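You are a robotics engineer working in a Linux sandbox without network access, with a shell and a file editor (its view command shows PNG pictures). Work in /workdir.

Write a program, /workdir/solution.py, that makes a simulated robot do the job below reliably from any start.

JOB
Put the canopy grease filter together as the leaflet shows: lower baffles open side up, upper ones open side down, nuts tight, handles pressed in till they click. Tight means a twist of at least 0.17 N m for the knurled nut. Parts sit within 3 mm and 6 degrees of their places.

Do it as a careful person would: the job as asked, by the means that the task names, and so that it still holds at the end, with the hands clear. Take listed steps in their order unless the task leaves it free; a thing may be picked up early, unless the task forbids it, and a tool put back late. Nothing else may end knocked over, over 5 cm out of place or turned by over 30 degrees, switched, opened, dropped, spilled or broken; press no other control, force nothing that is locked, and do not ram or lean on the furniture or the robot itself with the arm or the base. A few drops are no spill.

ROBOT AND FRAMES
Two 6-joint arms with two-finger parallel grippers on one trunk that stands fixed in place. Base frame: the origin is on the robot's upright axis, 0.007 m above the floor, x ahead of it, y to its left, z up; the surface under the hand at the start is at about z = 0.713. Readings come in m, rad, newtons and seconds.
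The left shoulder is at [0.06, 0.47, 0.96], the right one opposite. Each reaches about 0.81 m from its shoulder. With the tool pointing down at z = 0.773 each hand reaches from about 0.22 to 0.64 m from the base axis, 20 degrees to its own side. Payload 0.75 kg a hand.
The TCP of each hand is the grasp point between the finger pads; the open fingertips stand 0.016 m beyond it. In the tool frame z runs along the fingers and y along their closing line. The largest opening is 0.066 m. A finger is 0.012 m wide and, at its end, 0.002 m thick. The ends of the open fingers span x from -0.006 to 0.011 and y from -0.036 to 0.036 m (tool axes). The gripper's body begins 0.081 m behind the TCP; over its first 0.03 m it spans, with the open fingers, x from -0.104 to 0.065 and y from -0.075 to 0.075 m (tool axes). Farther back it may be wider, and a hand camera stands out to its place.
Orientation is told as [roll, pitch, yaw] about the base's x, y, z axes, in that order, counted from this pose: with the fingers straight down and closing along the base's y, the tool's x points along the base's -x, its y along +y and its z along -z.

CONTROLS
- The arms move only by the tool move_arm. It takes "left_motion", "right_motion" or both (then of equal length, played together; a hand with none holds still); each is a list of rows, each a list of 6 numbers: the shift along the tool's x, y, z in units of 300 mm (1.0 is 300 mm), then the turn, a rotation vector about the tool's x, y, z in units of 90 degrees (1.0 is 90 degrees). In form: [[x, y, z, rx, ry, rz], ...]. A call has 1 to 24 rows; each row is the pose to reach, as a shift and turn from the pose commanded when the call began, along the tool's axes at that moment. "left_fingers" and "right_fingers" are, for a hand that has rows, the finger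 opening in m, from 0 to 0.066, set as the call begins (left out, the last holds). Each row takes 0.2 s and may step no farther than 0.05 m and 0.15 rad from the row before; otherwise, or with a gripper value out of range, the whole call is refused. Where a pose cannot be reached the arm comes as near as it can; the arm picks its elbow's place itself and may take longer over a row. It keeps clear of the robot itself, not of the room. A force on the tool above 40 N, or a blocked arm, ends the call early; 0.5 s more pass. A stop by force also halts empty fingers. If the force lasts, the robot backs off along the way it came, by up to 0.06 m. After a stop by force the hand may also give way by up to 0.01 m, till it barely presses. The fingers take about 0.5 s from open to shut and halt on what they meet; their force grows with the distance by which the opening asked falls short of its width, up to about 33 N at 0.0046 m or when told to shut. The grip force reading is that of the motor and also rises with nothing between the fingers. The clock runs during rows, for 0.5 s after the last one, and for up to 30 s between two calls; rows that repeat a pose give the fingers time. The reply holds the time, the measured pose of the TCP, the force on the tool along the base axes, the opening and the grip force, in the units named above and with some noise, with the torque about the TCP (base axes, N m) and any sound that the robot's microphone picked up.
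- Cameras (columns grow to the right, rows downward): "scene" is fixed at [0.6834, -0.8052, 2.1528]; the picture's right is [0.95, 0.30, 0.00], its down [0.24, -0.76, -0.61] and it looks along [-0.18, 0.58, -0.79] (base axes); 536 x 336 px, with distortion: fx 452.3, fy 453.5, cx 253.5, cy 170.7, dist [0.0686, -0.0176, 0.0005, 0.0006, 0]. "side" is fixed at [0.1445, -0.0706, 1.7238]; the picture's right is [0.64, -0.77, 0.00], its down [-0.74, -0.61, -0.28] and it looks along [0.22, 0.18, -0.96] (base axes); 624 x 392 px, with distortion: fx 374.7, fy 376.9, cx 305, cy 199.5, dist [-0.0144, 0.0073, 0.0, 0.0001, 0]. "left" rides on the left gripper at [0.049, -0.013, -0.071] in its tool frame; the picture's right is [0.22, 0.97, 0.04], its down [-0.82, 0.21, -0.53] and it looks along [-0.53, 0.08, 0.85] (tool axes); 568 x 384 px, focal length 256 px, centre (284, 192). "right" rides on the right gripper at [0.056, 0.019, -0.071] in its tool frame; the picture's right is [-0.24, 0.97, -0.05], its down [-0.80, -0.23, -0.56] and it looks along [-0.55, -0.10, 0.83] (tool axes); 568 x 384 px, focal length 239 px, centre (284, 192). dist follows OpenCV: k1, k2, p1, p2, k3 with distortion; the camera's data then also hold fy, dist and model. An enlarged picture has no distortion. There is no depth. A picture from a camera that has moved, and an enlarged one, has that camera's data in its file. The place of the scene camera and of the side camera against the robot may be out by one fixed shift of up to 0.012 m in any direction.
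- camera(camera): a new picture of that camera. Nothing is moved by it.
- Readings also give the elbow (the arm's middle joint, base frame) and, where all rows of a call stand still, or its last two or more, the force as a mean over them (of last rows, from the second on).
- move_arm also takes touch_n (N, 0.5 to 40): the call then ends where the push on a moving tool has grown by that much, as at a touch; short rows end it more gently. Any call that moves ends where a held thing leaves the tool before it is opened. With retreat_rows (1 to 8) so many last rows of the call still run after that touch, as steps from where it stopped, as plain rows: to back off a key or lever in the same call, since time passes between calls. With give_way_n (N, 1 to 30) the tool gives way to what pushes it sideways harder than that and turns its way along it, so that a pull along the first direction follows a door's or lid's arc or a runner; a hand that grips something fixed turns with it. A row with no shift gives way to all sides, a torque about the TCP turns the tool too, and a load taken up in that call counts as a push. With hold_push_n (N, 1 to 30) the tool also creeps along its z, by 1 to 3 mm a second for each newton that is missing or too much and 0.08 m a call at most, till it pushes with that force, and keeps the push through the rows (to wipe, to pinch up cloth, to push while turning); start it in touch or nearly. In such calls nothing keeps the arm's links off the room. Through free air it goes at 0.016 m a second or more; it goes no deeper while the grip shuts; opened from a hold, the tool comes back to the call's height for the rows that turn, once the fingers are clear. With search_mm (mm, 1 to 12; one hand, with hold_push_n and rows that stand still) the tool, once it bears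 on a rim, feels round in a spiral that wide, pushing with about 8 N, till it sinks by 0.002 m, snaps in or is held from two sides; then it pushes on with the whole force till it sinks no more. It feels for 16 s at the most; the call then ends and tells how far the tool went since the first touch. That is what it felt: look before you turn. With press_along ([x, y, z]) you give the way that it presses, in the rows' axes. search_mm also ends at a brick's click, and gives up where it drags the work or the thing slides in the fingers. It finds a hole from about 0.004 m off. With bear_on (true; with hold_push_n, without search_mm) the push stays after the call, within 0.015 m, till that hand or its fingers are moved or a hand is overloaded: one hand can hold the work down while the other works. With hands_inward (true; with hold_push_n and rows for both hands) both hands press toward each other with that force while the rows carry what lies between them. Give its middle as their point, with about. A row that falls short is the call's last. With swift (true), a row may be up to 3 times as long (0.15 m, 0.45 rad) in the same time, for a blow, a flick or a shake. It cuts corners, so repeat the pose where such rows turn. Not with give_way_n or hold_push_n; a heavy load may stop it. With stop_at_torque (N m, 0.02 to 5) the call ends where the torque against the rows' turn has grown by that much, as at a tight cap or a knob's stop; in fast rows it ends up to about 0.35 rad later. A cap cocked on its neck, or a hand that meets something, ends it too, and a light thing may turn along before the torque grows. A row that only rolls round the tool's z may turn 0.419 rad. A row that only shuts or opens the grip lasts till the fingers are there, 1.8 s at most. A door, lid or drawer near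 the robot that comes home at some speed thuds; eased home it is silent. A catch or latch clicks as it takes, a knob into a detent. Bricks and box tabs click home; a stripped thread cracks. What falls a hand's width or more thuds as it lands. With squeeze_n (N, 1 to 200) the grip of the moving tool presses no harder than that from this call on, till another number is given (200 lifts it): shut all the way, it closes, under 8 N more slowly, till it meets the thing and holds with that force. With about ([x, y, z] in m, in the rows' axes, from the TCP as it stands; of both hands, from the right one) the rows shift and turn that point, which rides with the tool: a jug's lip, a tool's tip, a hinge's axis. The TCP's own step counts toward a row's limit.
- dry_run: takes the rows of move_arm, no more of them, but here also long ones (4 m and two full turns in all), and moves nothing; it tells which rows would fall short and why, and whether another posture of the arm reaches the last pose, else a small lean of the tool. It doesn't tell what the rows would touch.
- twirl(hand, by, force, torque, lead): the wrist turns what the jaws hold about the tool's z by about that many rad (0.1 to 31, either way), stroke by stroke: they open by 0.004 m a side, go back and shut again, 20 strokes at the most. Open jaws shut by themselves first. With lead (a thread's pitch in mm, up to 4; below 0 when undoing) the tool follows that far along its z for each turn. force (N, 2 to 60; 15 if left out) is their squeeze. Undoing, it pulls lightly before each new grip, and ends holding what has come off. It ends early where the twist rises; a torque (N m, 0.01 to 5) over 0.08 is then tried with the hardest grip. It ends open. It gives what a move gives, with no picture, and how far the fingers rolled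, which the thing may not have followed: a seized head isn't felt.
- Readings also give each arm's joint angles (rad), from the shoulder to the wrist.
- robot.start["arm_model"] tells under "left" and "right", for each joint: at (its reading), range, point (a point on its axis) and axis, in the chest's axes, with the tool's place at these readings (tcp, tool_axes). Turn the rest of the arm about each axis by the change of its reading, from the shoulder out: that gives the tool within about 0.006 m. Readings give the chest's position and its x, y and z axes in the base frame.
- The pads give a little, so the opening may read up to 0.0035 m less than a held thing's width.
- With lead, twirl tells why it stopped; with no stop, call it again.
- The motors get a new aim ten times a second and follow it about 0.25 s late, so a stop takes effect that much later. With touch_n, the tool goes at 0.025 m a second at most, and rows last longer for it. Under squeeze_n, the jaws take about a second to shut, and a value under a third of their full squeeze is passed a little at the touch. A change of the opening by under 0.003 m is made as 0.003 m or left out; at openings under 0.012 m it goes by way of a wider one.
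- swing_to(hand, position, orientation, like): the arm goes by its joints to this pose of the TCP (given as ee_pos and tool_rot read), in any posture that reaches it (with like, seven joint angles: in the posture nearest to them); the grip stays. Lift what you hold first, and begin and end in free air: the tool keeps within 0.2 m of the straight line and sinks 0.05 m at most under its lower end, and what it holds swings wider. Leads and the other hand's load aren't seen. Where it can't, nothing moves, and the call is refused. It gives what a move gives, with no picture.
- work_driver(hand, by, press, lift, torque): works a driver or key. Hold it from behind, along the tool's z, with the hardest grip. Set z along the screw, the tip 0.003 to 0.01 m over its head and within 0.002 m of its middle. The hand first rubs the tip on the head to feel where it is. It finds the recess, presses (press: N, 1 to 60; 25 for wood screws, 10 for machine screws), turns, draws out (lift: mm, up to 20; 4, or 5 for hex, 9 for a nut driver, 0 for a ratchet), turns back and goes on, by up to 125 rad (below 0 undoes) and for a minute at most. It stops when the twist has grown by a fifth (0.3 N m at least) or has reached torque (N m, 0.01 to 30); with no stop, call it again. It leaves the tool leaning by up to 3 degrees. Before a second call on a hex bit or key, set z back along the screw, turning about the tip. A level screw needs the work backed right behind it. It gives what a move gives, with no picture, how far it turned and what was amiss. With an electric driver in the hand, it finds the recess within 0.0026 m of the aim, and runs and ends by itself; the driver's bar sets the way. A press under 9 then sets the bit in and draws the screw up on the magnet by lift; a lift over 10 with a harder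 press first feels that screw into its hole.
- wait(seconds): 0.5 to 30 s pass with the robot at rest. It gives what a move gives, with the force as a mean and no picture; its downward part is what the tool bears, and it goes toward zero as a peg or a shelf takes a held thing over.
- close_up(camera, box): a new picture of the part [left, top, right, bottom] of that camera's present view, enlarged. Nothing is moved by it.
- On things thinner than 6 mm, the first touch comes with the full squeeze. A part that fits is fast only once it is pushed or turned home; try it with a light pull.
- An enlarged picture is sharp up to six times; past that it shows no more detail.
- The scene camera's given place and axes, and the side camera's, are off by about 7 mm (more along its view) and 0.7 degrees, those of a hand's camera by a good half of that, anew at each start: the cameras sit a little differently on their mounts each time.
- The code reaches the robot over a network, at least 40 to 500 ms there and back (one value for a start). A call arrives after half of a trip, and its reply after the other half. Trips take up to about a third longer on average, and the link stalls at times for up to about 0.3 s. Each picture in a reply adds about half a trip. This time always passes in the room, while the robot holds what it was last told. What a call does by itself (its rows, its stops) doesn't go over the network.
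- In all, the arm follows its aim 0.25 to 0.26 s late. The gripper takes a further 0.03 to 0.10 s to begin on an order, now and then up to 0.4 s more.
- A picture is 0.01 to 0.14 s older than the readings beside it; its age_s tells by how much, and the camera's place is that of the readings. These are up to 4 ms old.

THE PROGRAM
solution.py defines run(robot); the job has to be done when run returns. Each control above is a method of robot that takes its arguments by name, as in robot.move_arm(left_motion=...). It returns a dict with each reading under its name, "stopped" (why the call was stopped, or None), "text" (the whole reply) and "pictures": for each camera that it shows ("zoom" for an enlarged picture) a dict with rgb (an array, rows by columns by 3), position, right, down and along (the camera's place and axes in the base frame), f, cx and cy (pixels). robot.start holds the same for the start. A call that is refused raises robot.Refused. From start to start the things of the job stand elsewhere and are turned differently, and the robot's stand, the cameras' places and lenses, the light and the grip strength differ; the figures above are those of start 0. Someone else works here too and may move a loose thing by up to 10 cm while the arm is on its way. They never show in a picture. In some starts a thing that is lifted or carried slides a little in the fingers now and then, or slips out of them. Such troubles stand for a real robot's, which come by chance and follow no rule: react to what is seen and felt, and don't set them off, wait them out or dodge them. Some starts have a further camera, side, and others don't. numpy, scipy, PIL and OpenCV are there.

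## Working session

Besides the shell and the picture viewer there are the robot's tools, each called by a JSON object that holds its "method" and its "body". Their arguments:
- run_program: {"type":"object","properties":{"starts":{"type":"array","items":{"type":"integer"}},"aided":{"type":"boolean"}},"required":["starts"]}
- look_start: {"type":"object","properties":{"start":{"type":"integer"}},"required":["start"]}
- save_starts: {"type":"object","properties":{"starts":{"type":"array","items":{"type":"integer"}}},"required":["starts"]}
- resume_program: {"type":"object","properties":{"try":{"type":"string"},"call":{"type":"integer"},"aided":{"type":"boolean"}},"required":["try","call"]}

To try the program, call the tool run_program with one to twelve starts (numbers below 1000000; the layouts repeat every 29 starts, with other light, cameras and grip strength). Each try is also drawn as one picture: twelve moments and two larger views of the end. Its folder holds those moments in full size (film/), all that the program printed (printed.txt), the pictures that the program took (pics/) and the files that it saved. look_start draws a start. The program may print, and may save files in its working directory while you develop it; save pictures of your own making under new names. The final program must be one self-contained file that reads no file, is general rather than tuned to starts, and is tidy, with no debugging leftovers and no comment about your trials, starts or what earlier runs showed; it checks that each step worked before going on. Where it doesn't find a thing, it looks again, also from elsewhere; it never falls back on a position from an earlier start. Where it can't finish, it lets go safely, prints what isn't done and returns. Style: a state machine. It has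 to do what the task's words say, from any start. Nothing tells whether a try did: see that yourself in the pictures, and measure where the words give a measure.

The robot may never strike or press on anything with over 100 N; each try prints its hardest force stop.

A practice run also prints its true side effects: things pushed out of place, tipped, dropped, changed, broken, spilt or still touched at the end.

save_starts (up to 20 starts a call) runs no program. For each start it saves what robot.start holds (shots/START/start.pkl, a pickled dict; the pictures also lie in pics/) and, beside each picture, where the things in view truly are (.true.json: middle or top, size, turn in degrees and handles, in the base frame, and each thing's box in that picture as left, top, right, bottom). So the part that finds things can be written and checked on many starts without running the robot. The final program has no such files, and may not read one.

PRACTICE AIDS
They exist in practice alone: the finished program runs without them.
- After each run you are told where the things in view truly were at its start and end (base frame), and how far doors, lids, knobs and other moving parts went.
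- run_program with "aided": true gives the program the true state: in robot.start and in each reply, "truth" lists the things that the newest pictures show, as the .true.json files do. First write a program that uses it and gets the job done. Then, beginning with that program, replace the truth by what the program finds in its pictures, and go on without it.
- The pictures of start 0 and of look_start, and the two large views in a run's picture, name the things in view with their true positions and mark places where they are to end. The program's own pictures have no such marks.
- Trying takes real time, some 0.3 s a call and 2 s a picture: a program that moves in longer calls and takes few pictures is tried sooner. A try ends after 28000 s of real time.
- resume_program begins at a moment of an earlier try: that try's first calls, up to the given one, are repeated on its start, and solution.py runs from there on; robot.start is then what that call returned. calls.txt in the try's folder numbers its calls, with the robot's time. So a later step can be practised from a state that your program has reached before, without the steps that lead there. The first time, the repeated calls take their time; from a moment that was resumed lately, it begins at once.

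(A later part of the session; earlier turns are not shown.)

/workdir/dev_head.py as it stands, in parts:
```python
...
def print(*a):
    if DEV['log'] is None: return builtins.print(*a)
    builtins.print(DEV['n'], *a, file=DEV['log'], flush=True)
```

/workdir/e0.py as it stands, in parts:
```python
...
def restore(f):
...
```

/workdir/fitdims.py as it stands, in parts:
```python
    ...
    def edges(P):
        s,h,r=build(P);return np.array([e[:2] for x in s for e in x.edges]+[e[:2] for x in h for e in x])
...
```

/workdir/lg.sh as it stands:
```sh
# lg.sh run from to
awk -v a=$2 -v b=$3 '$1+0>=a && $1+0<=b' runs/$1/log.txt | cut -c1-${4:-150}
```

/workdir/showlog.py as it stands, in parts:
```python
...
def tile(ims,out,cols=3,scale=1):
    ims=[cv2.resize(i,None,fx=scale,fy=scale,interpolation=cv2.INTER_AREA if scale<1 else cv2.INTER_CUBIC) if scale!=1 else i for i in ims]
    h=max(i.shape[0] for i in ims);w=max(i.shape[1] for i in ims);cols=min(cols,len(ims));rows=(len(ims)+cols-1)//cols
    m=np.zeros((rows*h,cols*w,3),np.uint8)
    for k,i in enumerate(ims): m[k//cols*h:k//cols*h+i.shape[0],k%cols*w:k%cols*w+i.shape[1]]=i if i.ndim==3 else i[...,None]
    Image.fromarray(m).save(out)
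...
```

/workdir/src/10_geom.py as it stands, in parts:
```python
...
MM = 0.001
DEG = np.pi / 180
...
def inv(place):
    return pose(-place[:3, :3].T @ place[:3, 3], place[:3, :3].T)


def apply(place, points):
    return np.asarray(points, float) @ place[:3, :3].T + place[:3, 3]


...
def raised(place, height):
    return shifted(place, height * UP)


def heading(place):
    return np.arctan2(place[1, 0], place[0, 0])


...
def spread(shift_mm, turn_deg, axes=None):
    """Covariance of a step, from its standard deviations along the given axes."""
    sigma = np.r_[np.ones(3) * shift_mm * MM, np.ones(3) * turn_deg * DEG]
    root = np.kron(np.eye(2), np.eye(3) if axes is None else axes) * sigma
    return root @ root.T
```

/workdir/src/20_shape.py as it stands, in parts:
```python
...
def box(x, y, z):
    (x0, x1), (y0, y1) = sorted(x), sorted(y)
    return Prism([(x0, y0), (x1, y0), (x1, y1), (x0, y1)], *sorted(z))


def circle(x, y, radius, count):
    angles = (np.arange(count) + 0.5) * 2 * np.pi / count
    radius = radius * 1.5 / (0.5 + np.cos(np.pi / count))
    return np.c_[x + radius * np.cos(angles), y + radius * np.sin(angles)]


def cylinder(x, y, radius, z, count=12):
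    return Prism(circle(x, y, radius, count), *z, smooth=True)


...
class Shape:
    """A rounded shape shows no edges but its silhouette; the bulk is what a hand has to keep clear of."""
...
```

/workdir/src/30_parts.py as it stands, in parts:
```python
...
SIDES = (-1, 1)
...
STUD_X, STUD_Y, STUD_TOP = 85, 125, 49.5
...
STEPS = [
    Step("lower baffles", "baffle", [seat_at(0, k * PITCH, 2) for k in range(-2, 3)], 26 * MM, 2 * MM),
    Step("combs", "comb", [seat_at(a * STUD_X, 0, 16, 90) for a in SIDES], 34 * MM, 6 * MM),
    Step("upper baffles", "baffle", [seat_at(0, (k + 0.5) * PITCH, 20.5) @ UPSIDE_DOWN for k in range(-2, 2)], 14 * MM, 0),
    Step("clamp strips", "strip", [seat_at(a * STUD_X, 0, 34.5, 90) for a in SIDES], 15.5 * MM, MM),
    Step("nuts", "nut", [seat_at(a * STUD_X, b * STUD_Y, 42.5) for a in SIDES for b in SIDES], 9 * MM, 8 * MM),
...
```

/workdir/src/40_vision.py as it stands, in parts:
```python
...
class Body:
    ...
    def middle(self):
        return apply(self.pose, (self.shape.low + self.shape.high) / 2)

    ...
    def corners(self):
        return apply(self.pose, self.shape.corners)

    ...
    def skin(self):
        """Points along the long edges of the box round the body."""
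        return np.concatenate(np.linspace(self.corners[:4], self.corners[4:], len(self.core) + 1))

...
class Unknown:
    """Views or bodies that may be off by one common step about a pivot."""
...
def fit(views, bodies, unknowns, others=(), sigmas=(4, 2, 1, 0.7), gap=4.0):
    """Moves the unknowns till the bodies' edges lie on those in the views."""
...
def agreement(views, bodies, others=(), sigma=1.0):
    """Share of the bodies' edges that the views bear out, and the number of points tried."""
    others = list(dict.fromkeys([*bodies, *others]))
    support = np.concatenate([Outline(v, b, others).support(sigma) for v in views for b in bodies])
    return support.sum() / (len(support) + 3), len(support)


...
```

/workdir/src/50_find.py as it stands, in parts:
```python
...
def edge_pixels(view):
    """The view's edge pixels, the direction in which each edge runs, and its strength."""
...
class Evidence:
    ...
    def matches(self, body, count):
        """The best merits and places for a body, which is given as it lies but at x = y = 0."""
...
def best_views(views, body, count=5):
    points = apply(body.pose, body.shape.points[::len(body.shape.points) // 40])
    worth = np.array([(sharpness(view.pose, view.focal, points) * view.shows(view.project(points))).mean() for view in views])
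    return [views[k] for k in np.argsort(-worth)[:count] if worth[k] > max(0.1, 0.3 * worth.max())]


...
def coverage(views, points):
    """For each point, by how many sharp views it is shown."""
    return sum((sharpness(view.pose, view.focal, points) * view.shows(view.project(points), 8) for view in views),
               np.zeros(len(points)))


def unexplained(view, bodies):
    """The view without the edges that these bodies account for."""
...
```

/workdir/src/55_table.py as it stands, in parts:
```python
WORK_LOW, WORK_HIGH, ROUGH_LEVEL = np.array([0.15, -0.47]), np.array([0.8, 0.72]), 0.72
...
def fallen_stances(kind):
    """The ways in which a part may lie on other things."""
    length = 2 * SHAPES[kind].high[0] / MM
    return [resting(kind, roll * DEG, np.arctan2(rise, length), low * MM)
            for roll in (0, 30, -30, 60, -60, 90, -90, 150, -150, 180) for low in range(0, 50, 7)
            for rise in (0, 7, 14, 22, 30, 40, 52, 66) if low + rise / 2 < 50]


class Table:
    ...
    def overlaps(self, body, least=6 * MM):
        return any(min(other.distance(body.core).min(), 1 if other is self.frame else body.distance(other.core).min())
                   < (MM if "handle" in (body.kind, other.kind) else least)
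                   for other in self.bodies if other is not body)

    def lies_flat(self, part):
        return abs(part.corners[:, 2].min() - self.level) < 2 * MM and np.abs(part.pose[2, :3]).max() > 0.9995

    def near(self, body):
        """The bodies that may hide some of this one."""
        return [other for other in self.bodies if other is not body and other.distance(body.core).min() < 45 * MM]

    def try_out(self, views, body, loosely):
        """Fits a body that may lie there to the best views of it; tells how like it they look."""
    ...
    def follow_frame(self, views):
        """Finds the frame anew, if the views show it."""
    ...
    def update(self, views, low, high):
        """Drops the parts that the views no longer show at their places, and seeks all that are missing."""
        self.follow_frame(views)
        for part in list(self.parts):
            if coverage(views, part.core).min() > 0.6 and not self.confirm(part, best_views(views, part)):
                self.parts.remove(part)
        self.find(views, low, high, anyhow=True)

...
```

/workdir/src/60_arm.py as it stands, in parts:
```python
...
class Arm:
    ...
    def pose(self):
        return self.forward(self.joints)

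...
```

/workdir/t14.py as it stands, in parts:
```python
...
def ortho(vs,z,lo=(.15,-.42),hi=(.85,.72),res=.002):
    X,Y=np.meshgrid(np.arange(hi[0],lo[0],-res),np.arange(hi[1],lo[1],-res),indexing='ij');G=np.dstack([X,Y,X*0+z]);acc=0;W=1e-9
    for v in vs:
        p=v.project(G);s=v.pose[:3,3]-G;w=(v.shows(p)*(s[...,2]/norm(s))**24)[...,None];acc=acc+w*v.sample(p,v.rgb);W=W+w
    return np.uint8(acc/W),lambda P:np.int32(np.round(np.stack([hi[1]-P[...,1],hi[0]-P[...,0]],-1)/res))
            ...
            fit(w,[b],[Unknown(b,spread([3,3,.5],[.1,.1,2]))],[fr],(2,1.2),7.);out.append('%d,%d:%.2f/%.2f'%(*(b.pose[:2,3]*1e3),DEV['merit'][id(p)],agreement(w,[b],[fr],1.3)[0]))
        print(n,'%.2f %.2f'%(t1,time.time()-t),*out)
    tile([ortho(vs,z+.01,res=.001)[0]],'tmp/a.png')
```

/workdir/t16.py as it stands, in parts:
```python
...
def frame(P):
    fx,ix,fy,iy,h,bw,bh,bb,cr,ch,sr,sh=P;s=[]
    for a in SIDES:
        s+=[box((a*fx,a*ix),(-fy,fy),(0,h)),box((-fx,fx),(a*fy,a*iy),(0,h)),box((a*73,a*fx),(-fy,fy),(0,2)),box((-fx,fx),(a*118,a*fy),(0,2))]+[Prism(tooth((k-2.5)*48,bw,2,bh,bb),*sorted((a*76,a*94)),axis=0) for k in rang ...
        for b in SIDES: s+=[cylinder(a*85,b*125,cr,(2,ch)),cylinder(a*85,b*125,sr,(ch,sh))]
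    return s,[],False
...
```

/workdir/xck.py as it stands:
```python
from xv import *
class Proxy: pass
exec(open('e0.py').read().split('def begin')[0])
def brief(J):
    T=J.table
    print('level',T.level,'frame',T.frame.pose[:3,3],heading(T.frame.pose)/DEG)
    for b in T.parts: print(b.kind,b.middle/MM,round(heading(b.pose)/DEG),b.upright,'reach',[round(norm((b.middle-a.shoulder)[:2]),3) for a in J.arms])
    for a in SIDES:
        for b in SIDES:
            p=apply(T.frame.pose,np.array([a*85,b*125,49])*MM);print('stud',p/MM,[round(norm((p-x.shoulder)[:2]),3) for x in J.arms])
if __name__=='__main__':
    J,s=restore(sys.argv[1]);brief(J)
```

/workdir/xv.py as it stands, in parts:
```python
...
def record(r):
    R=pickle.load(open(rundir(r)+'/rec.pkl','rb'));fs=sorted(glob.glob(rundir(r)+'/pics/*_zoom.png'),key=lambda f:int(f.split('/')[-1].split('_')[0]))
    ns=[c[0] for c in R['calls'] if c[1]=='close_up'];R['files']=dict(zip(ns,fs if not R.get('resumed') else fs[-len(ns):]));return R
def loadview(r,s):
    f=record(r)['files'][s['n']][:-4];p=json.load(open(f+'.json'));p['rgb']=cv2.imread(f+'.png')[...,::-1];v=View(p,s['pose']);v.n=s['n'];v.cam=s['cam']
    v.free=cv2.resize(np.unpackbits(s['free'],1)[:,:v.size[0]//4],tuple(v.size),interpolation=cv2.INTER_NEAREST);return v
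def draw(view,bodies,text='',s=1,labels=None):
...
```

View /workdir/tmp/a.png

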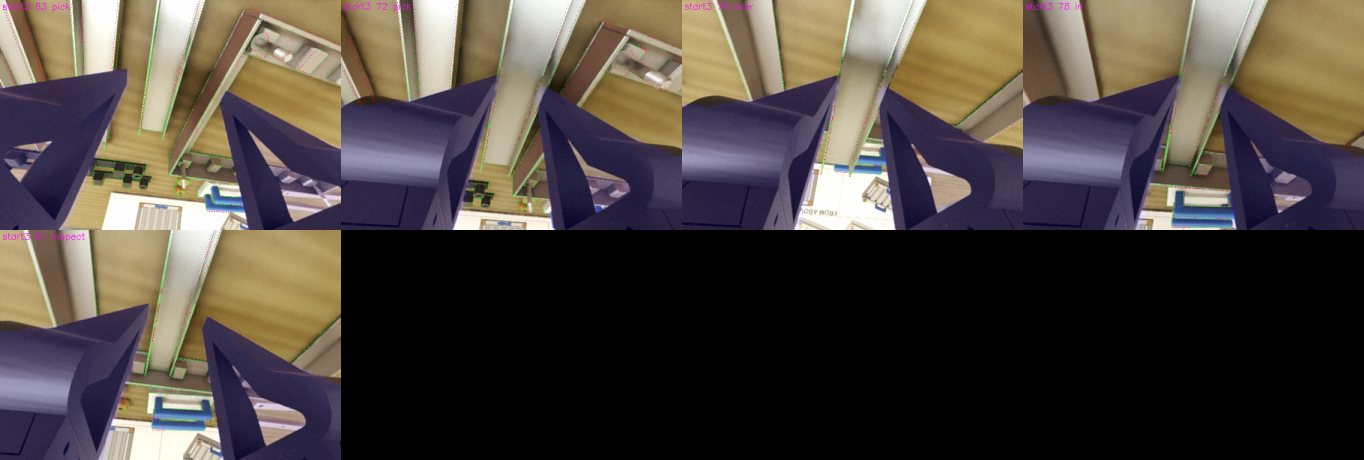

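```bash
cd /workdir && cat > xrev.py <<'EOF'
from xck import *
from t14 import ortho
def cases(pat):
    out=[]
    for d in sorted(glob.glob('runs/'+pat)):
        r=d.split('/')[1]
        sn=record(r)['snaps']
        for n in sorted(int(f.split('/')[-1][:-4]) for f in glob.glob(d+'/ck/*.pkl')):
            if restore(f'{d}/ck/{n}.pkl')[1].__name__=='review': out.append((r,n))
    return out
def case(r,n,stage=0):
    J,s=restore(f'runs/{r}/ck/{n}.pkl')
    L=[l.split() for l in open(f'runs/{r}/log.txt')];L=[l for l in L if len(l)>3 and l[1]=='review' and int(l[0])>n]
    end=int(L[stage][0])
    vs=[loadview(r,s) for s in record(r)['snaps'] if n<s['n']<=end]
    T=J.table;part=J.part or T.frame
    if part in T.parts: T.parts.remove(part)
    reach=float(L[stage][2])+.06
    return J,vs,np.maximum(part.skin.min(0)[:2]-reach,WORK_LOW),np.minimum(part.skin.max(0)[:2]+reach,WORK_HIGH)
def plan(J,vs,new,text,c=None,half=.19,res=.001):
    T=J.table;c=(J.part or T.frame).middle if c is None else c
    z=np.mean([b.middle[2] for b in new]) if new else T.level+.015
    im,px=ortho(vs,z,c[:2]-half,c[:2]+half,res)
    for b in T.bodies:
        if b in new or b not in T.fitted:
            for p in px(b.corners): cv2.circle(im,tuple(p.tolist()),2 if b in new else 1,(255,0,0) if b in new else (0,255,0),-1)
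    cv2.putText(im,text,(3,15),0,0.5,(255,0,255),1);return im[:int(2*half/res),:int(2*half/res)]
if __name__=='__main__':
    C=[]
    for a in sys.argv[1:]: C+=[(a.split(':')[0].replace('/','_start'),int(a.split(':')[1]))] if ':' in a else cases(a.replace('/','_start'))
    ims=[]
    for r,n in C:
        print('#',r,n);J,vs,lo,hi=case(r,n);old=list(J.table.parts);t=time.time();J.table.update(vs,lo,hi);print('%.0f s'%(time.time()-t))
        ims.append(plan(J,vs,[b for b in J.table.parts if b not in old],f'{r} {n}'))
    tile(ims,'tmp/a.png',4,1)
EOF
python - <<'EOF'
from xrev import *
print(cases('024_*'))
EOF
grep -h -E "inspect" runs/024_*/log.txt | awk '{$1="";print}' | cut -c10-75 | head -60
```

```text
[('024_start0', 117), ('024_start0', 290), ('024_start0', 372), ('024_start0', 447), ('024_start0', 528), ('024_start1', 65), ('024_start1', 387), ('024_start1', 476), ('024_start10', 120), ('024_start10', 228), ('024_start10', 292), ('024_start10', 317), ('024_start10', 373), ('024_start13', 106), ('024_start13', 283), ('024_start13', 485), ('024_start13', 568), ('024_start13', 661), ('024_start13', 678), ('024_start13', 707), ('024_start2', 236), ('024_start2', 250), ('024_start2', 260), ('024_start2', 361), ('024_start3', 83), ('024_start3', 166), ('024_start3', 245), ('024_start3', 322), ('024_start5', 100), ('024_start5', 207), ('024_start5', 239), ('024_start5', 325), ('024_start7', 137), ('024_start7', 460), ('024_start7', 489), ('024_start7', 519), ('024_start7', 900), ('024_start7', 1025), ('024_start7', 1088), ('024_start7', 1141)]
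0.6 511 [-0.1 -0.43 0.47 -0.1 -0.43 1.19] 2.5416847199093997
0.72 666 [-0.24 -1.03 1.09 -0.23 -0.61 2.99] -0.839210365922059
0.76 449 [-0.1 -0.41 1.4 -0.1 -0.69 0.86] -1.6934131808948245
0.71 693 [-0.07 0.03 1.12 -0.07 -0.41 0.51] 1.8871082030501138
0.77 642 [-0.07 -0.85 0.61 -0.07 -1.31 1.7 ] 0.7747966387136356
0.79 498 [-0.03 -0.78 1.09 -0.03 -0.25 0.77] -2.9341774553338125
0.84 500 [-0.03 0.12 0.56 -0.03 -0.22 0.95] 2.3165858512798936
0.82 499 [-0.15 -0.41 0.97 -0.15 -0.89 2.21] 2.20862747435403
0.82 498 [-0.22 -1.37 2.25 -0.23 -0.21 0.72] -2.1627876085841597
0.79 311 [-0.57 -0.16 0.57 -0.45 -0.16 -1.5 ] -0.23178812965117263
0.78 302 [ 0.62 -0.11 -1.17 0.39 -0.1 1.06] 0.4542283623758087
0.62 413 [ 0.15 -1. 1.29 0.17 -0.22 -1.41] -1.4645382028248242
0.63 415 [ 0.18 -0.01 -1.93 0.15 0.71 1.05] 1.1459063828045057
0.62 421 [ 0.16 0.28 -0.25 0.19 0.55 -3.62] -1.3732363534547387
0.6 443 [0.04 0.5 2.73 0.02 1.14 0.13] -0.4547037206233263
0.71 660 [-0.18 -0.56 1.07 -0.19 0.09 0.75] -0.795541368521188
0.67 612 [-0.23 0.16 0.42 -0.23 -0.25 1.01] 0.20281583418982824
0.76 794 [0.27 0.6 2.19 0.28 0.27 0.7 ] -0.3867123431337133
0.67 620 [ 0.08 -0.59 2.37 0.09 -0.3 1.05] -0.04607078829036707
0.73 772 [-0.26 -0.74 1.26 -0.24 0.14 3.85] 0.8729607168502723
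0.68 572 [0.08 0.18 0.96 0.08 0.03 0.65] 0.5545079108357859
0.65 565 [ 0.17 -0.16 3.72 0.19 -0.35 1.08] 0.7083238061561687
0.76 609 [-0.07 -0.78 0.9 -0.07 -1.09 2.38] -0.7079794172956113
0.62 562 [-0.13 -0.63 2.38 -0.14 -0.77 1.06] -0.3716383584523128
0.7 573 [ 0.07 -0.38 0.32 0.07 -0.41 0.44] -1.2332634093070372
0.72 748 [-0.24 -0.72 1.3 -0.22 0.27 3.48] 0.6066922136704086
0.73 622 [ 0.09 -0.47 0.53 0.08 -1.62 0.96] -0.0646767166935149
0.73 627 [ 0.03 0.01 0.69 0.02 -0.22 2.05] -0.39210982255202054
0.8 519 [ 0.07 -0.67 1.22 0.07 -0.62 0.65] -2.6964416811451786
0.79 560 [-0.13 -0.29 0.89 -0.12 -0.64 1.84] 2.111394711226974
0.73 714 [ 0.08 0.23 2.15 0.08 -0.91 2.53] 0.3698436147865507
0.67 594 [-0.13 -0.42 3.17 -0.15 -0.8 1.02] -0.2703852040382111
0.59 549 [ 0.36 0.32 1.38 0.35 -0.22 3.12] -0.8997901981543968
0.81 472 [-0.08 -1.1 1.23 -0.08 -1.42 1.37] 2.2000334170338016
0.71 827 [-0.17 -0.64 0.47 -0.16 -0.48 1.46] -0.8728736562979496
0.76 566 [ 0.24 -0.36 1.29 0.24 -0.79 1.17] 0.14372172620244372
0.81 473 [-0.05 -0.96 1.1 -0.05 -0.65 1.47] 2.0325355283985744
0.81 510 [-0.18 -0.85 1.13 -0.18 -0.8 1.26] -0.7655969078364551
0.8 432 [ 0.17 -0.25 1.05 0.72 -0.25 0.95] 1.191568108970092
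0.8 377 [ 0.64 -0.01 2.22 -0.34 -0.02 0.78] 0.18337450915996684
0.57 433 [ 0.21 -0.44 1.29 0.21 -0.48 0.75] 2.0830844200816463
0.66 426 [ 0.12 -1.05 1.35 0.14 0. -1.63] -1.0665267962221845
0.64 428 [-0.02 -0.04 1.22 0.02 0.12 -2.88] -0.7949655267755699
0.71 461 [ 0.08 -0.04 -4.08 0.04 -0.16 -0.24] 1.106243765933216
0.89 263 [ 0.31 -0.34 -0.32 0.41 -0.34 0.84] -0.8419730124466188
0.85 185 [-0.49 0.74 -3.21 0.32 0.76 0.61] -0.34862507621856015
```

```bash
cd /workdir && python xrev.py 024/3:83 024/0:117 024/1:65 024/1:387 024/10:120 024/10:228 024/2:236 024/5:100 2>&1 | cut -c1-110
```

```text
# 024_start3 83
follow 0.77 [-0.01 -0.12  0.03  0.17  0.2  -0.14]
baffle 0.58 | 0.54
16 s
# 024_start0 117
follow 0.73 [-0.22  0.13 -0.36 -0.07  0.18 -0.1 ]
baffle 0.50 | 0.29
16 s
# 024_start1 65
found baffle [250.86 -74.14   6.76] 10 [-0.  0.  1.]
baffle 0.64 | 0.42
15 s
# 024_start1 387
follow 0.55 [ 0.4  -0.39 -0.29  0.04  0.23  0.13]
baffle 0.41 | 0.28
13 s
# 024_start10 120
follow 0.74 [ 1.13 -0.68  0.32  0.08  0.03 -0.06]
found baffle [394.   -16.59   5.94] 154 [0. 0. 1.]
baffle 0.77 | 0.40
14 s
# 024_start10 228
follow 0.73 [ 0.33  0.46 -0.06 -0.13  0.01  0.05]
baffle 0.31 |
14 s
# 024_start2 236
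follow 0.71 [ 0.6   0.08  0.04 -0.24 -0.36 -0.25]
found baffle [434.27 103.77  16.91] -1 [0.   0.02 1.  ]
baffle 0.68 |
11 s
# 024_start5 100
follow 0.79 [ 0.62 -0.16 -0.81  0.05  0.23 -0.38]
baffle |
10 s
```

View /workdir/tmp/a.png

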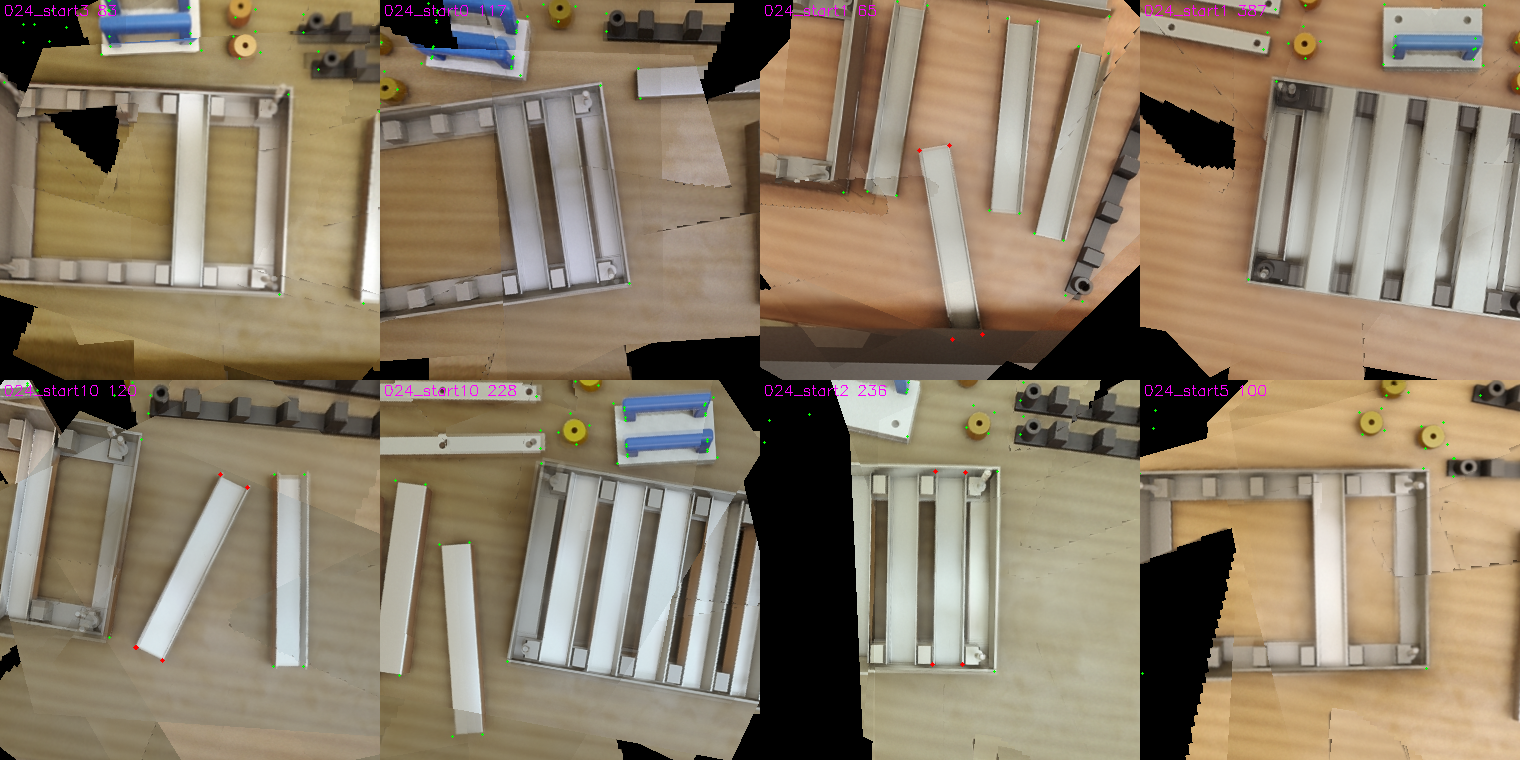

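```bash
cd /workdir && cat > t31.py <<'EOF'
from xrev import *
r,n=sys.argv[1].replace('/','_start').split(':');kind=sys.argv[2]
J,vs,lo,hi=case(r,int(n));T=J.table;T.follow_frame(vs)
us=[unexplained(v,T.bodies) for v in vs];E=Evidence(us,lo,hi,T.level)
M=sorted([m for s in fallen_stances(kind) for m in E.matches(Body(kind,raised(s,T.level)),2)],key=lambda m:-m[0])
F=inv(T.frame.pose)
for m,p in M[:10]:
    b=Body(kind,p);a=apply(F,b.middle)/MM,round(heading(F@b.pose)/DEG),b.pose[2,:3].copy();s=T.try_out(vs,b,True)
    print('%.2f'%m,*a,'->','%.2f %.2f'%(s,agreement(best_views(vs,b),[b],T.near(b),1.3)[0]),apply(F,b.middle)/MM,b.pose[2,:3],T.overlaps(b,MM))
ims=[]
for u,v in zip(us,vs):
    im=u.rgb.copy();p=edge_pixels(v)[0];im[p[:,1],p[:,0]]=(0,160,0);p=u.edges[0];im[p[:,1],p[:,0]]=(255,0,0);ims.append(im)
tile(ims[:6],'tmp/a.png',3,.9)
EOF
python t31.py 024/5:100 baffle
```

```text
follow 0.79 [ 0.62 -0.16 -0.81  0.05  0.23 -0.38]
0.42 [  0.79 -45.75   6.9 ] -180 [ 0.  0. -1.] -> 0.66 0.66 [  1.07 -47.84   3.01] [-0.05 -0.13 -0.99] True
0.42 [ -0.86 -45.72  10.39] 0 [-0.04  0.   -1.  ] -> 0.64 0.63 [  1.17 -47.52   4.14] [-0.    0.14 -0.99] True
0.41 [ -0.05 -45.69  13.9 ] -180 [ 0.  0. -1.] -> 0.67 0.64 [  1.69 -47.38   5.58] [-0.02 -0.14 -0.99] True
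0.41 [ -2.88 -46.37  13.86] -178 [-0.07  0.    1.  ] -> 0.73 0.71 [  0.83 -47.21   8.84] [0.01 0.08 1.  ] True
0.41 [  1.99 -46.84  10.39] 1 [-0.04  0.    1.  ] -> 0.72 0.71 [  1.14 -47.21   8.59] [-0.01 -0.08  1.  ] True
0.41 [ 11.27 -46.99   6.9 ] -180 [0. 0. 1.] -> 0.44 0.69 [  9.24 -47.27   7.49] [0.01 0.08 1.  ] True
0.41 [  6.31 -45.86  13.86] 1 [-0.07  0.   -1.  ] -> 0.71 0.64 [  1.78 -47.54   5.32] [ 0.05  0.13 -0.99] True
0.40 [  1.19 -45.6   20.86] -179 [-0.07  0.    1.  ] -> 0.75 0.70 [  1.   -47.19   9.23] [0.01 0.08 1.  ] True
0.40 [  0.52 -46.51  17.39] -180 [-0.04  0.    1.  ] -> 0.74 0.71 [  0.93 -47.2    8.97] [0.01 0.09 1.  ] True
0.40 [  2.19 -46.83  13.9 ] 1 [0. 0. 1.] -> 0.74 0.70 [  1.1  -47.21   8.89] [-0.01 -0.08  1.  ] True
```

View /workdir/tmp/a.png

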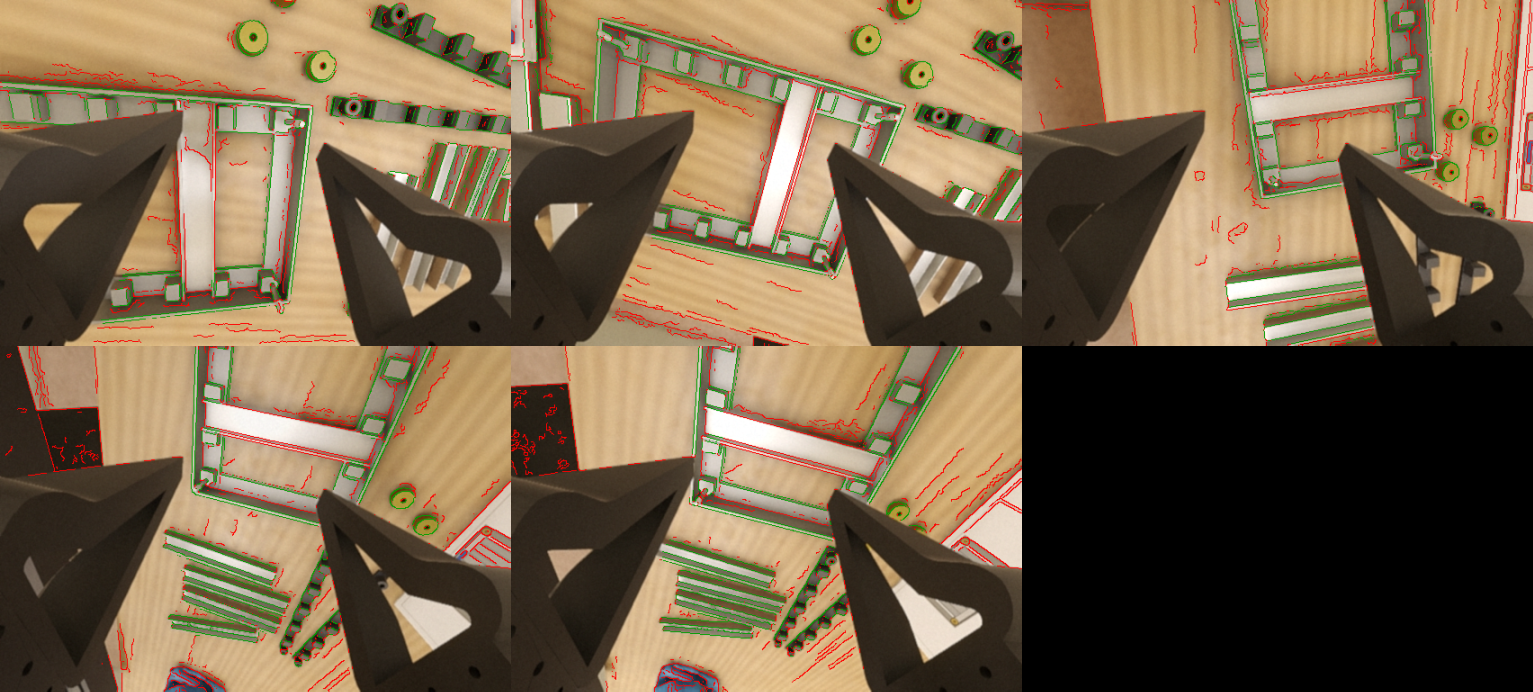

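```bash
cd /workdir && sh lg.sh 024_start7 458 515 130 | grep -v -E "take|pick"; echo; sh lg.sh 024_start7 580 720 130
```

```text
458   < move_arm stopped in row 4 (left hand): the held thing left the tool; the commanded p 
458 Setback: the left arm stopped in row 4 (left hand): the held thing left the tool; the commanded pose is now the measured one
470 review 0.05 5
470 found strip [520.4  449.24   3.11] -83 [-0.  0.  1.]
470 strip 0.89 | 0.31
470 == fetch clamp strips 2.19 left [0.57 0.44] [0. 0. 1.] [ 0.  0. -1.]
473 confirm strip 0.93 [-0.29  0.02  0.18  0.05 -0.12 -0.03]
479 load [0.94] 162 [ 0.37 -0.35 -0.17  0.08 -0.03  0.1 ]
481 frame 0.54 1807 [-0.97  1.61  2.41  0.08  0.64 -0.09] [ 0.55 -0.26 -0.62 -0.07  0.02  0.16] [  0.78 238.  ]
483 load [0.91] 162 [ 0.01 -0.02 -0.06 -0.03 -0.01 -0.03]
483 frame 0.41 937 [ 0.   -0.66  0.85  0.01 -0.   -0.03] [ 0.    0.02 -0.03  0.    0.    0.  ] [0.29 4.  ]
483 Setback: the frame is not where it was
484 spot 582 0.87 [0.36 0.38]
486 load [0.89] 162 [-0.01 -0.01  0.02  0.01 -0.02  0.04]
500 review 0.13 5
500 follow 0.6 [ 2.57  0.12 -1.55 -0.26 -0.89  0.43]
500 confirm nut 0.87 [-0.87  0.14  0.09  0.01 -0.02 -0.02]
500 found strip [360.78 381.41   1.28] -16 [ 0.   -0.1   0.99]
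500 strip 0.79 | 0.38
500 == fetch clamp strips 2.19 left [0.52 0.45] [0. 0. 1.] [ 0.  0. -1.]
502 confirm strip 0.92 [ 0.36  0.13 -0.79  0.19 -0.18 -0.02]
509 load [0.94] 221 [ 0.4  -0.4  -0.08  0.15 -0.03 -0.11]
511 frame 0.55 1740 [-2.89  0.66  2.54  0.06  0.62 -0.45] [ 0.45 -0.3  -0.47 -0.04  0.02  0.16] [  0.82 213.  ]
513 load [0.88] 221 [-0.09 -0.04  0.11  0.04  0.06  0.01]
513 frame 0.42 979 [ 0.1  -0.74  0.62  0.03 -0.04 -0.01] [ 0.06 -0.04 -0.03  0.    0.    0.04] [0.37 5.  ]
513 Setback: the frame is not where it was
514 spot 600 0.82 [0.48 0.4 ]

580 load [0.86] 162 [ 0.08  0.02 -0.08 -0.03 -0.21 -0.06]
580    in [ 3.48 -1.99 11.07  1.87 -1.95 15.55]
583 frame 0.52 1824 [-0.15  0.44  2.02  0.51  0.05  0.11] [-0.02 -0.09 -0.93 -0.05 -0.04 -0.02] [  0.82 264.  ]
585 load [0.84 0.79] 225 [-0.06 -0.02  0.02 -0.02 -0.29  0.03]
585 frame 0.49 1580 [ 0.1  -0.69  0.27  0.15  0.16 -0.06] [ 0.69  0.17 -0.29  0.02  0.   -0.08] [  0.83 107.  ]
593 lower (6, array([0.72, 0.72])) [ 0.68 -2.1  12.74  0.81 -2.09 15.59] 10.7
594 load [0.86] 164 [ 0.06 -0.01 -0.02  0.   -0.02 -0.01]
594    in [ 0.65 -2.08 12.27  0.57 -2.06 15.63]
595 lower (6, array([0.72, 0.72])) [ 1.24 -2.6  12.19  1.32 -2.57 15.71] 4.6
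596 load [0.87] 165 [-0.03  0.02 -0.02 -0.02 -0.02  0.  ]
596    in [ 1.12 -2.35 12.07  1.35 -2.32 15.64]
599 frame 0.53 1838 [-0.76  0.63  1.86  0.51  0.08  0.12] [ 0.02 -0.09 -1.04 -0.03 -0.05 -0.03] [  0.84 266.  ]
601 load [0.86] 164 [ 0.06  0.    0.02 -0.02 -0.16  0.02]
601 frame 0.51 1602 [ 0.08 -0.77  0.73  0.13  0.15 -0.01] [ 0.46  0.17 -0.32  0.02 -0.   -0.16] [  0.78 109.  ]
605 lower (2, array([0.69, 0.4 ])) [ 0.21 -0.47 11.89  0.75 -0.46 14.36] 8.2
606 load [0.85] 165 [-0.03 -0.04  0.02 -0.   -0.15 -0.01]
606    in [ 0.27 -0.41 11.63  0.8  -0.39 14.85]
607 lower (2, array([0.69, 0.4 ])) [-0.28  0.85  9.99  0.78  0.85 11.2 ] -1.6
608 load [0.84 0.78] 166 [ 0.06  0.01  0.06 -0.02 -0.44 -0.04]
608    in [ 0.14  0.83  9.15  0.77  0.85 12.61]
609 lower (2, array([0.69, 0.4 ])) [-0.64  0.69  1.19  0.45  0.69  2.39] 1.6
610 load [0.79 0.76] 166 [-0.28 -0.07 -0.87 -0.09  0.08 -0.01]
610    in [-0.62  0.86  0.45  0.37  0.87  1.53]
613 frame 0.48 1841 [-0.52 -0.32  0.4   0.15  0.2   0.45] [ 0.36  0.15 -0.27  0.02 -0.01 -0.48] [  0.8 180. ]
613 inspect 0.85 185 [-0.49  0.74 -3.21  0.32  0.76  0.61] -0.34862507621856015
613 == fetch nuts 0.0 left [0.53 0.28] [-0.91 -3.38  2.8 ] [ 0.  0. -1.]
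615 confirm nut 0.91 [ 0.32 -0.86  0.07  0.02  0.06 -0.04]
619 take left nut room 15.3 (1, array([0.16, 2.23])) (0, array([0.78, 0.35])) w 22.3 31.7 [ 0.54 -0.57  0.26 -0.11 -0.21 -0.15]
621 load [0.78 0.75] 125 [ 0.33  0.25 -0.39 -0.01  0.02 -0.  ]
624 frame 0.6 1751 [ 1.03  0.98  0.11  0.07 -0.02  0.34] [-0.22  0.43 -0.07 -0.01  0.02 -0.07] [  0.91 302.  ]
625 load [0.67 0.67] 139 [ 0.13  0.51 -0.91 -0.71  0.43 -0.  ]
625 frame 0.56 883 [-0.22  0.01 -0.08  0.11  0.18 -0.09] [-0.03  0.38 -0.55 -0.01  0.07  0.08] [  0.85 236.  ]
631 on (4, array([0.44, 0.02])) [ 0.07 -0.78  9.01]
632 rolled [ 0.47 -0.5   7.21]
633 load [0.84 0.79] 134 [ 0.19  0.83  0.17  0.01 -0.01  0.  ]
633 frame 0.7 1086 [-0.9  -0.1   0.14  0.07  0.13 -0.33] [-0.03 -0.17 -0.27 -0.05  0.11  0.13] [  0.94 456.  ]
633 seen [-0.17 -0.17  7.94]
636 nut 0.65 [ 0.01  0.53 -0.17] [ 84.83 125.36  50.26]
645 nut 0.71 [ 0.19  0.23 -0.27] [ 84.7  125.12  49.19]
654 nut 0.74 [0.25 0.45 0.06] [ 84.72 125.03  48.45]
662 nut 0.74 [0.13 0.39 0.06] [ 83.55 125.85  47.7 ]
670 nut 0.7 [-0.24  0.43 -0.22] [ 81.77 127.5   46.66]
678 nut 0.66 [ 0.36  0.82 -0.12] [ 80.76 128.31  45.73]
684   < move_arm stopped in row 14 (left hand): the torque grew by the amount asked; the com 
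698 tight [0.09 0.09 0.21 0.18 0.21 0.27 0.27 0.06 0.12 0.05 0.12 0.17 0.18 0.23] 0.05
700 == fetch nuts 0.19 left [0.59 0.26] [3.03 1.75 2.8 ] [ 0.  0. -1.]
703 confirm nut 0.89 [ 0.15 -0.61  0.45 -0.05 -0.    0.03]
708 take left nut room 15.8 (1, array([0.29, 0.7 ])) (1, array([0.59, 1.09])) w 22.3 30.9 [ 0.33  0.26 -1.28  0.11 -0.2  -0.02]
710 load [0.83 0.83] 123 [-0.49 -0.12 -0.95  0.39 -0.97 -0.01]
712 frame 0.73 708 [-3.57  1.21  0.2   0.32  0.08  2.09] [-0.46  0.18 -0.32 -0.    0.    0.  ] [  0.9 195. ]
713 load [0.79 0.73] 132 [ 0.13  0.13  0.3  -0.02  0.   -0.  ]
713 frame 0.77 338 [ 0.    0.38 -0.79 -0.09 -0.04 -0.05] [-0.25  0.06 -0.15 -0.02 -0.    0.01] [  0.77 115.  ]
718 on (3, array([0.26, 0.64])) [ 2.71 -1.14  9.23]
719 rolled [ 2.26 -3.21  8.86]
720 load [0.8  0.75] 128 [-0.27 -0.11  0.36  0.01  0.02 -0.  ]
720 frame 0.62 660 [-2.19  0.89 -0.62 -0.45 -0.09  0.14] [ 0.16 -0.24  0.8   0.    0.04  0.02] [  0.83 118.  ]
720 seen [ 4.42 -4.42 10.04]
```

```bash
cd /workdir && cat fitdims.py | head -50; cat > t32.py <<'EOF'
from xrev import *
for a in sys.argv[1:]:
    r,n=a.replace('/','_start').split(':')
    J,vs,lo,hi=case(r,int(n));T=J.table;T.follow_frame(vs)
    vs=best_views(vs,T.frame,6)
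    for it in range(2):
        U=[Unknown(v,spread(1.5,.4),T.frame.middle) for v in vs]
        fit(vs,[T.frame],U,T.bodies,(2,1,.7))
        for b in T.fitted:
            fit(vs,[b],[Unknown(b,spread([.5,.5,3],[.05,.05,.3]),b.middle)],T.bodies,(2.5,1.5,1,.7))
    F=inv(T.frame.pose)
    for s in STEPS: print(s.name,np.array([(F@b.pose)[2,3]-T.fitted[b][2,3] for b in T.fitted if b.kind==s.kind and abs(T.fitted[b][2,3]-s.seats[0][2,3])<.003])/MM,end='; ')
    print()
    W=[Body('w',T.frame.pose,Shape(s)) for s in ([box((a*100,a*97),(-142,142),(26,27.7)) for a in SIDES],[cylinder(a * STUD_X, b * STUD_Y, 3, (16, STUD_TOP - 1)) for a in SIDES for b in SIDES])]
    out=[]
    for b in T.parts:
        if T.lies_flat(b) and coverage(vs,b.core).min()>2: fit(vs,[b],[Unknown(b,spread([2,2,3],[.05,.05,1]),b.middle)],T.bodies,(2.5,1.5,1,.7));out.append((b.kind,round((b.corners[:,2].min()-T.level)/MM,1)))
    print(*[f'{k} {z}' for k,z in out],agreement(vs,T.assembly,T.bodies))
tile([draw(v,T.bodies,'',3) for v in vs[:1]],'tmp/a.png',1,1)
EOF
python t32.py 024/1:387 024/1:476 024/7:489 024/7:1025 024/7:1088 024/7:900
```

```text
from t14 import *
def fitdims(sets,build,P,blue=False,sigs=(3,2,1.5,1,1,1),viewsd=(.4,.1)):
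    # sets: (views, body, others, pose sd(6, base axes))
    P=np.array(P,float);m=len(P)
    def edges(P):
        s,h,r=build(P);return np.array([e[:2] for x in s for e in x.edges]+[e[:2] for x in h for e in x])
    base=[[v.pose for v in S[0]] for S in sets];b0=[S[1].pose for S in sets]
    X=[np.zeros((1+len(S[0]),6)) for S in sets]
    for sig in sigs:
        s,h,r=build(P);sh=Shape(s,h,.8*MM,r);E0=edges(P);dE=np.array([(edges(P+1e-3*e)-E0)*1e3 for e in np.eye(m)])
        H=np.eye(m)*.2;g=np.zeros(m);back=[];rr=[]
        for k,(vs,b,oth,sd) in enumerate(sets):
            b.shape=sh;b.pose=stepped(b0[k],X[k][0]);n=m+X[k].size;A=np.zeros((n,n));c=np.zeros(n)
            pr=1/(np.r_[sd,np.tile(np.repeat(viewsd,3),len(vs))]*np.tile(SC,len(vs)+1))**2;i=np.arange(m,n);A[i,i]=pr;c[m:]=-pr*X[k].ravel()
            for j,v in enumerate(vs):
                v.pose=stepped(base[k][j],X[k][j+1]);o=Outline(tinted(v,'handle' if blue else ''),b,oth,3.)
                if len(o):
                    w,d,sl=o.search(int(2.5*sig)+1).residuals(sig);J=np.zeros((len(o),n));e=sh.edge[o.index];t=sh.share[o.index][:,None]
                    J[:,:m]=np.einsum('mpi,pi->pm',(dE[:,e,0]*(1-t)+dE[:,e,1]*t)@b.pose[:3,:3].T,sl[:,:3]);J[:,m:m+6]=sl@lever(-b.pose[:3,3]);J[:,m+6*j+6:m+6*j+12]=-sl@lever(-v.pose[:3,3])
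                    A+=J.T*w@J/4/sig**2;c+=J.T*w@d/4/sig**2;rr.append(w.mean())
                v.pose=base[k][j]
            K=np.linalg.solve(A[m:,m:],np.c_[A[m:,:m],c[m:]]);H+=A[:m,:m]-A[:m,m:]@K[:,:m];g+=c[:m]-A[:m,m:]@K[:,m];back.append(K)
        d=np.linalg.solve(H,g);P=P+d*1.3
        for k,K in enumerate(back): X[k]+=1.3*(K[:,m]-K[:,:m]@d).reshape(-1,6)
    print(P,'w',round(np.mean(rr),2),'dz',np.median([x[0,2] for x in X]).round(5)*1e3,len(sets));return P
def handle(P):
    l,w,h0,h1,c,pw,py,pc,pr,pl=P
    return [Prism(chamfered((-w,w),(h0,h1),c),-l,l,axis=0)]+[Prism(chamfered((a*35-pw,a*35+pw),(-py,py),pc),0,h0+2.5) for a in SIDES]+[cylinder(a*35,0,pr,(-pl,0)) for a in SIDES],[],True
def baffle(P):
    l,w,h,t,t2=P;return [box((-l,l),(-w,w),(0,t2))]+[box((-l,l),(a*w,a*(w-t)),(0,h)) for a in SIDES],[],False
def nut(P): return [cylinder(0,0,P[0],(0,P[1]),24)],[hole(0,0,P[2],P[1])],False
def strip(P): return [box((-P[0],P[0]),(-P[1],P[1]),(0,P[2]))],[hole(a*x,0,r,P[2]) for a in SIDES for x,r in ((P[3],P[4]),(P[5],P[6]))],False
def block(P): return [box((-P[0],P[0]),(-P[1],P[1]),(0,P[2]))],[hole(a*35,b*P[3],P[4],P[2]) for a in SIDES for b in SIDES],False
if __name__=='__main__':
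    S={}
    for s in (0,3,6,7,10,13,14,16,18):
        vs,fr=survey(s);T=Table(fr);T.parts=[Body(*b) for b in pickle.load(open(f'tmp/lay{s}.pkl','rb'))[1:]]
        for b in T.parts:
            up=b.pose[2,2]>.7;w=best_views(vs,b);sd=[3,3,.2,.1,.1,2]
            if b.kind=='handle' and not up: sd=[3,3,3,5,5,5]
            else: b.pose=pose([*b.pose[:2,3],T.level],rot_z(heading(b.pose)))@(UPSIDE_DOWN if not up else pose([0,0,.009*(b.kind=='handle')]))
            if len(w)>1 and (b.kind!='baffle' or up==(b.pose[1,3]<.1)): S.setdefault(b.kind+('' if up or b.kind=='handle' else 'v'),[]).append((w,b,T.near(b),sd))
    for bl in (True,False): fitdims(S['handle'],handle,[40.6,6,17,27,1.7,6,6,.9,2.9,6],bl,sigs=(3,3,2,2,1.5,1.5,1,1,1))
    for k in ('baffle','bafflev'): fitdims(S[k],baffle,[96.2,15,13.8,1,1],sigs=(1.5,1,1,.7,.7))
    fitdims(S['nut'],nut,[11,11.3,3.1]);fitdims(S['strip'],strip,[137,9,6,125,3.65,35,3.5]);fitdims(S['block'],block,[50,30,9,18,4])
    ims=[]
    for w,b,o,sd in S['handle'][:18]:
        c=np.clip(w[0].project(b.middle)*2,[140,100],[996,668]).astype(int);ims.append(draw(w[0],[b]+o,s=2)[c[1]-100:c[1]+100,c[0]-140:c[0]+140])
    tile(ims,'tmp/a.png',6)
follow 0.55 [ 0.4  -0.39 -0.29  0.04  0.23  0.13]Traceback (most recent call last):
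  File "/workdir/t32.py", line 12, in <module>
    for s in STEPS: print(s.name,np.array([(F@b.pose)[2,3]-T.fitted[b][2,3] for b in T.fitted if b.kind==s.kind and abs(T.fitted[b][2,3]-s.seats[0][2,3])<.003])/MM,end='; ')
                    ~~~~~^^^^^^^^^^^^^^^^^^^^^^^^^^^^^^^^^^^^^^^^^^^^^^^^^^^^^^^^^^^^^^^^^^^^^^^^^^^^^^^^^^^^^^^^^^^^^^^^^^^^^^^^^^^^^^^^^^^^^^^^^^^^^^^^^^^^^^^^^^^^^^^^^^^^
TypeError: print() got an unexpected keyword argument 'end'
```

View /workdir/tmp/a.png

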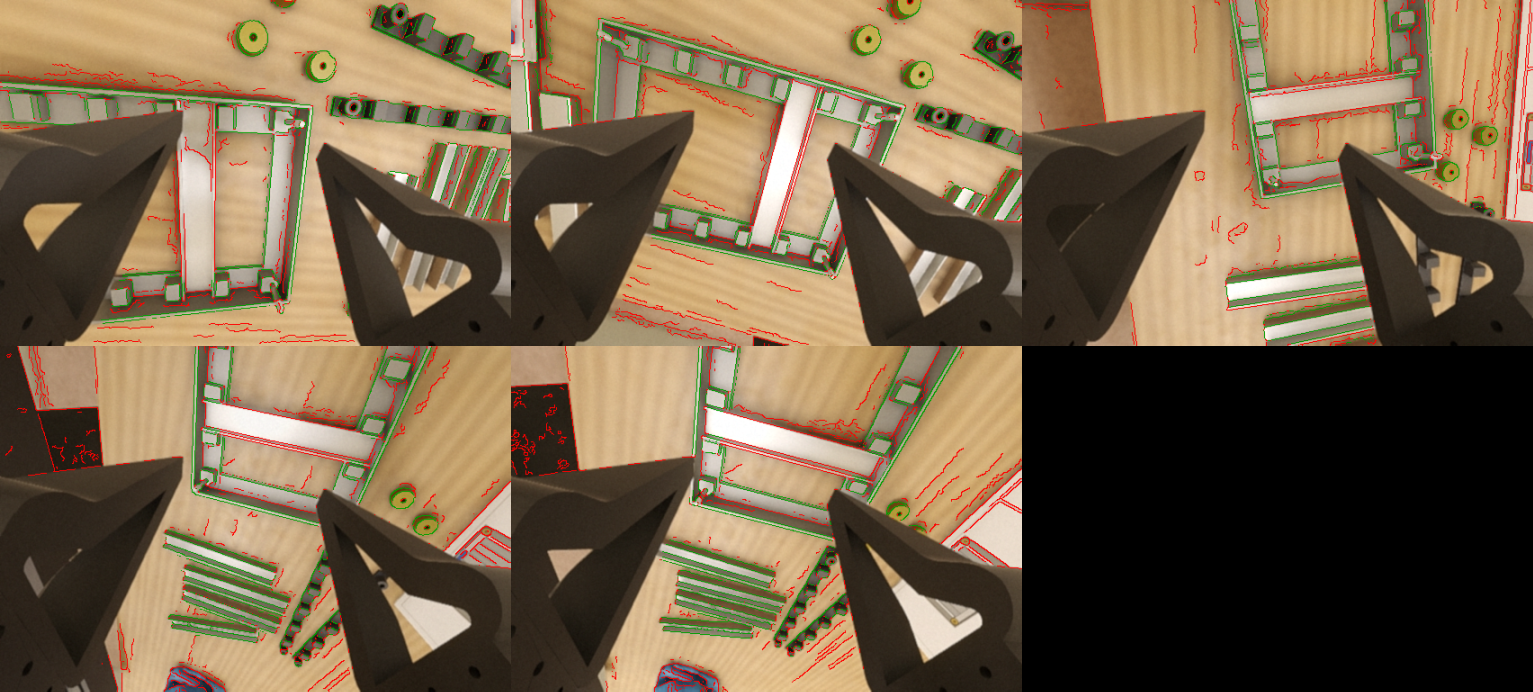

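```bash
cd /workdir && sed -i 's/for s in STEPS: print(s.name,/for s in STEPS[:5]: builtins.print(s.name[:3],/; s/,3) for v in vs\[:1\]/,2) for v in vs[:1]/' t32.py && python t32.py 024/1:387 024/1:476 024/7:489 024/7:1025 024/7:1088 024/7:900 | grep -v follow
```

```text
low [-2.78  1.17 18.49 -1.27 -2.91]; com [0.93 1.09]; upp [4.55 4.35 3.32]; cla []; nut []; 
nut 0.4 (np.float64(0.6147786465378986), 13091)
low [-2.6   0.87  1.91 -0.57 -1.49]; com [0.89 1.06]; upp [2.08 4.53 3.09]; cla []; nut []; 
nut -1.5 (np.float64(0.6172368567937153), 11804)
low [1.25 0.14 0.   2.56 0.72]; com [0.66 0.28]; upp [ 1.43 -0.   -0.69  1.18]; cla []; nut []; 
(np.float64(0.6761172912304746), 3909)
low [-1.46 -2.94  0.25 -0.16 -1.01]; com [-3.54 -0.04]; upp [-1.9   2.34  4.05 -0.93]; cla [ 0.1  -0.14]; nut [-0. -0.]; 
(np.float64(0.7069389877540768), 5826)
low [-2.58  0.    0.32 -2.29  0.  ]; com [-5.83  1.39]; upp [-0.3   1.11  1.43  2.33]; cla [ 0.72 -1.84]; nut [-0. -0.]; 
(np.float64(0.7450116178216954), 6845)
low [-0.84  0.33 -4.32 -2.79  0.  ]; com [2.04 0.51]; upp [-0.62 -0.8   0.27  1.19]; cla [-0.07 -0.64]; nut [-0. -0.]; 
(np.float64(0.6557770111713741), 8626)
```

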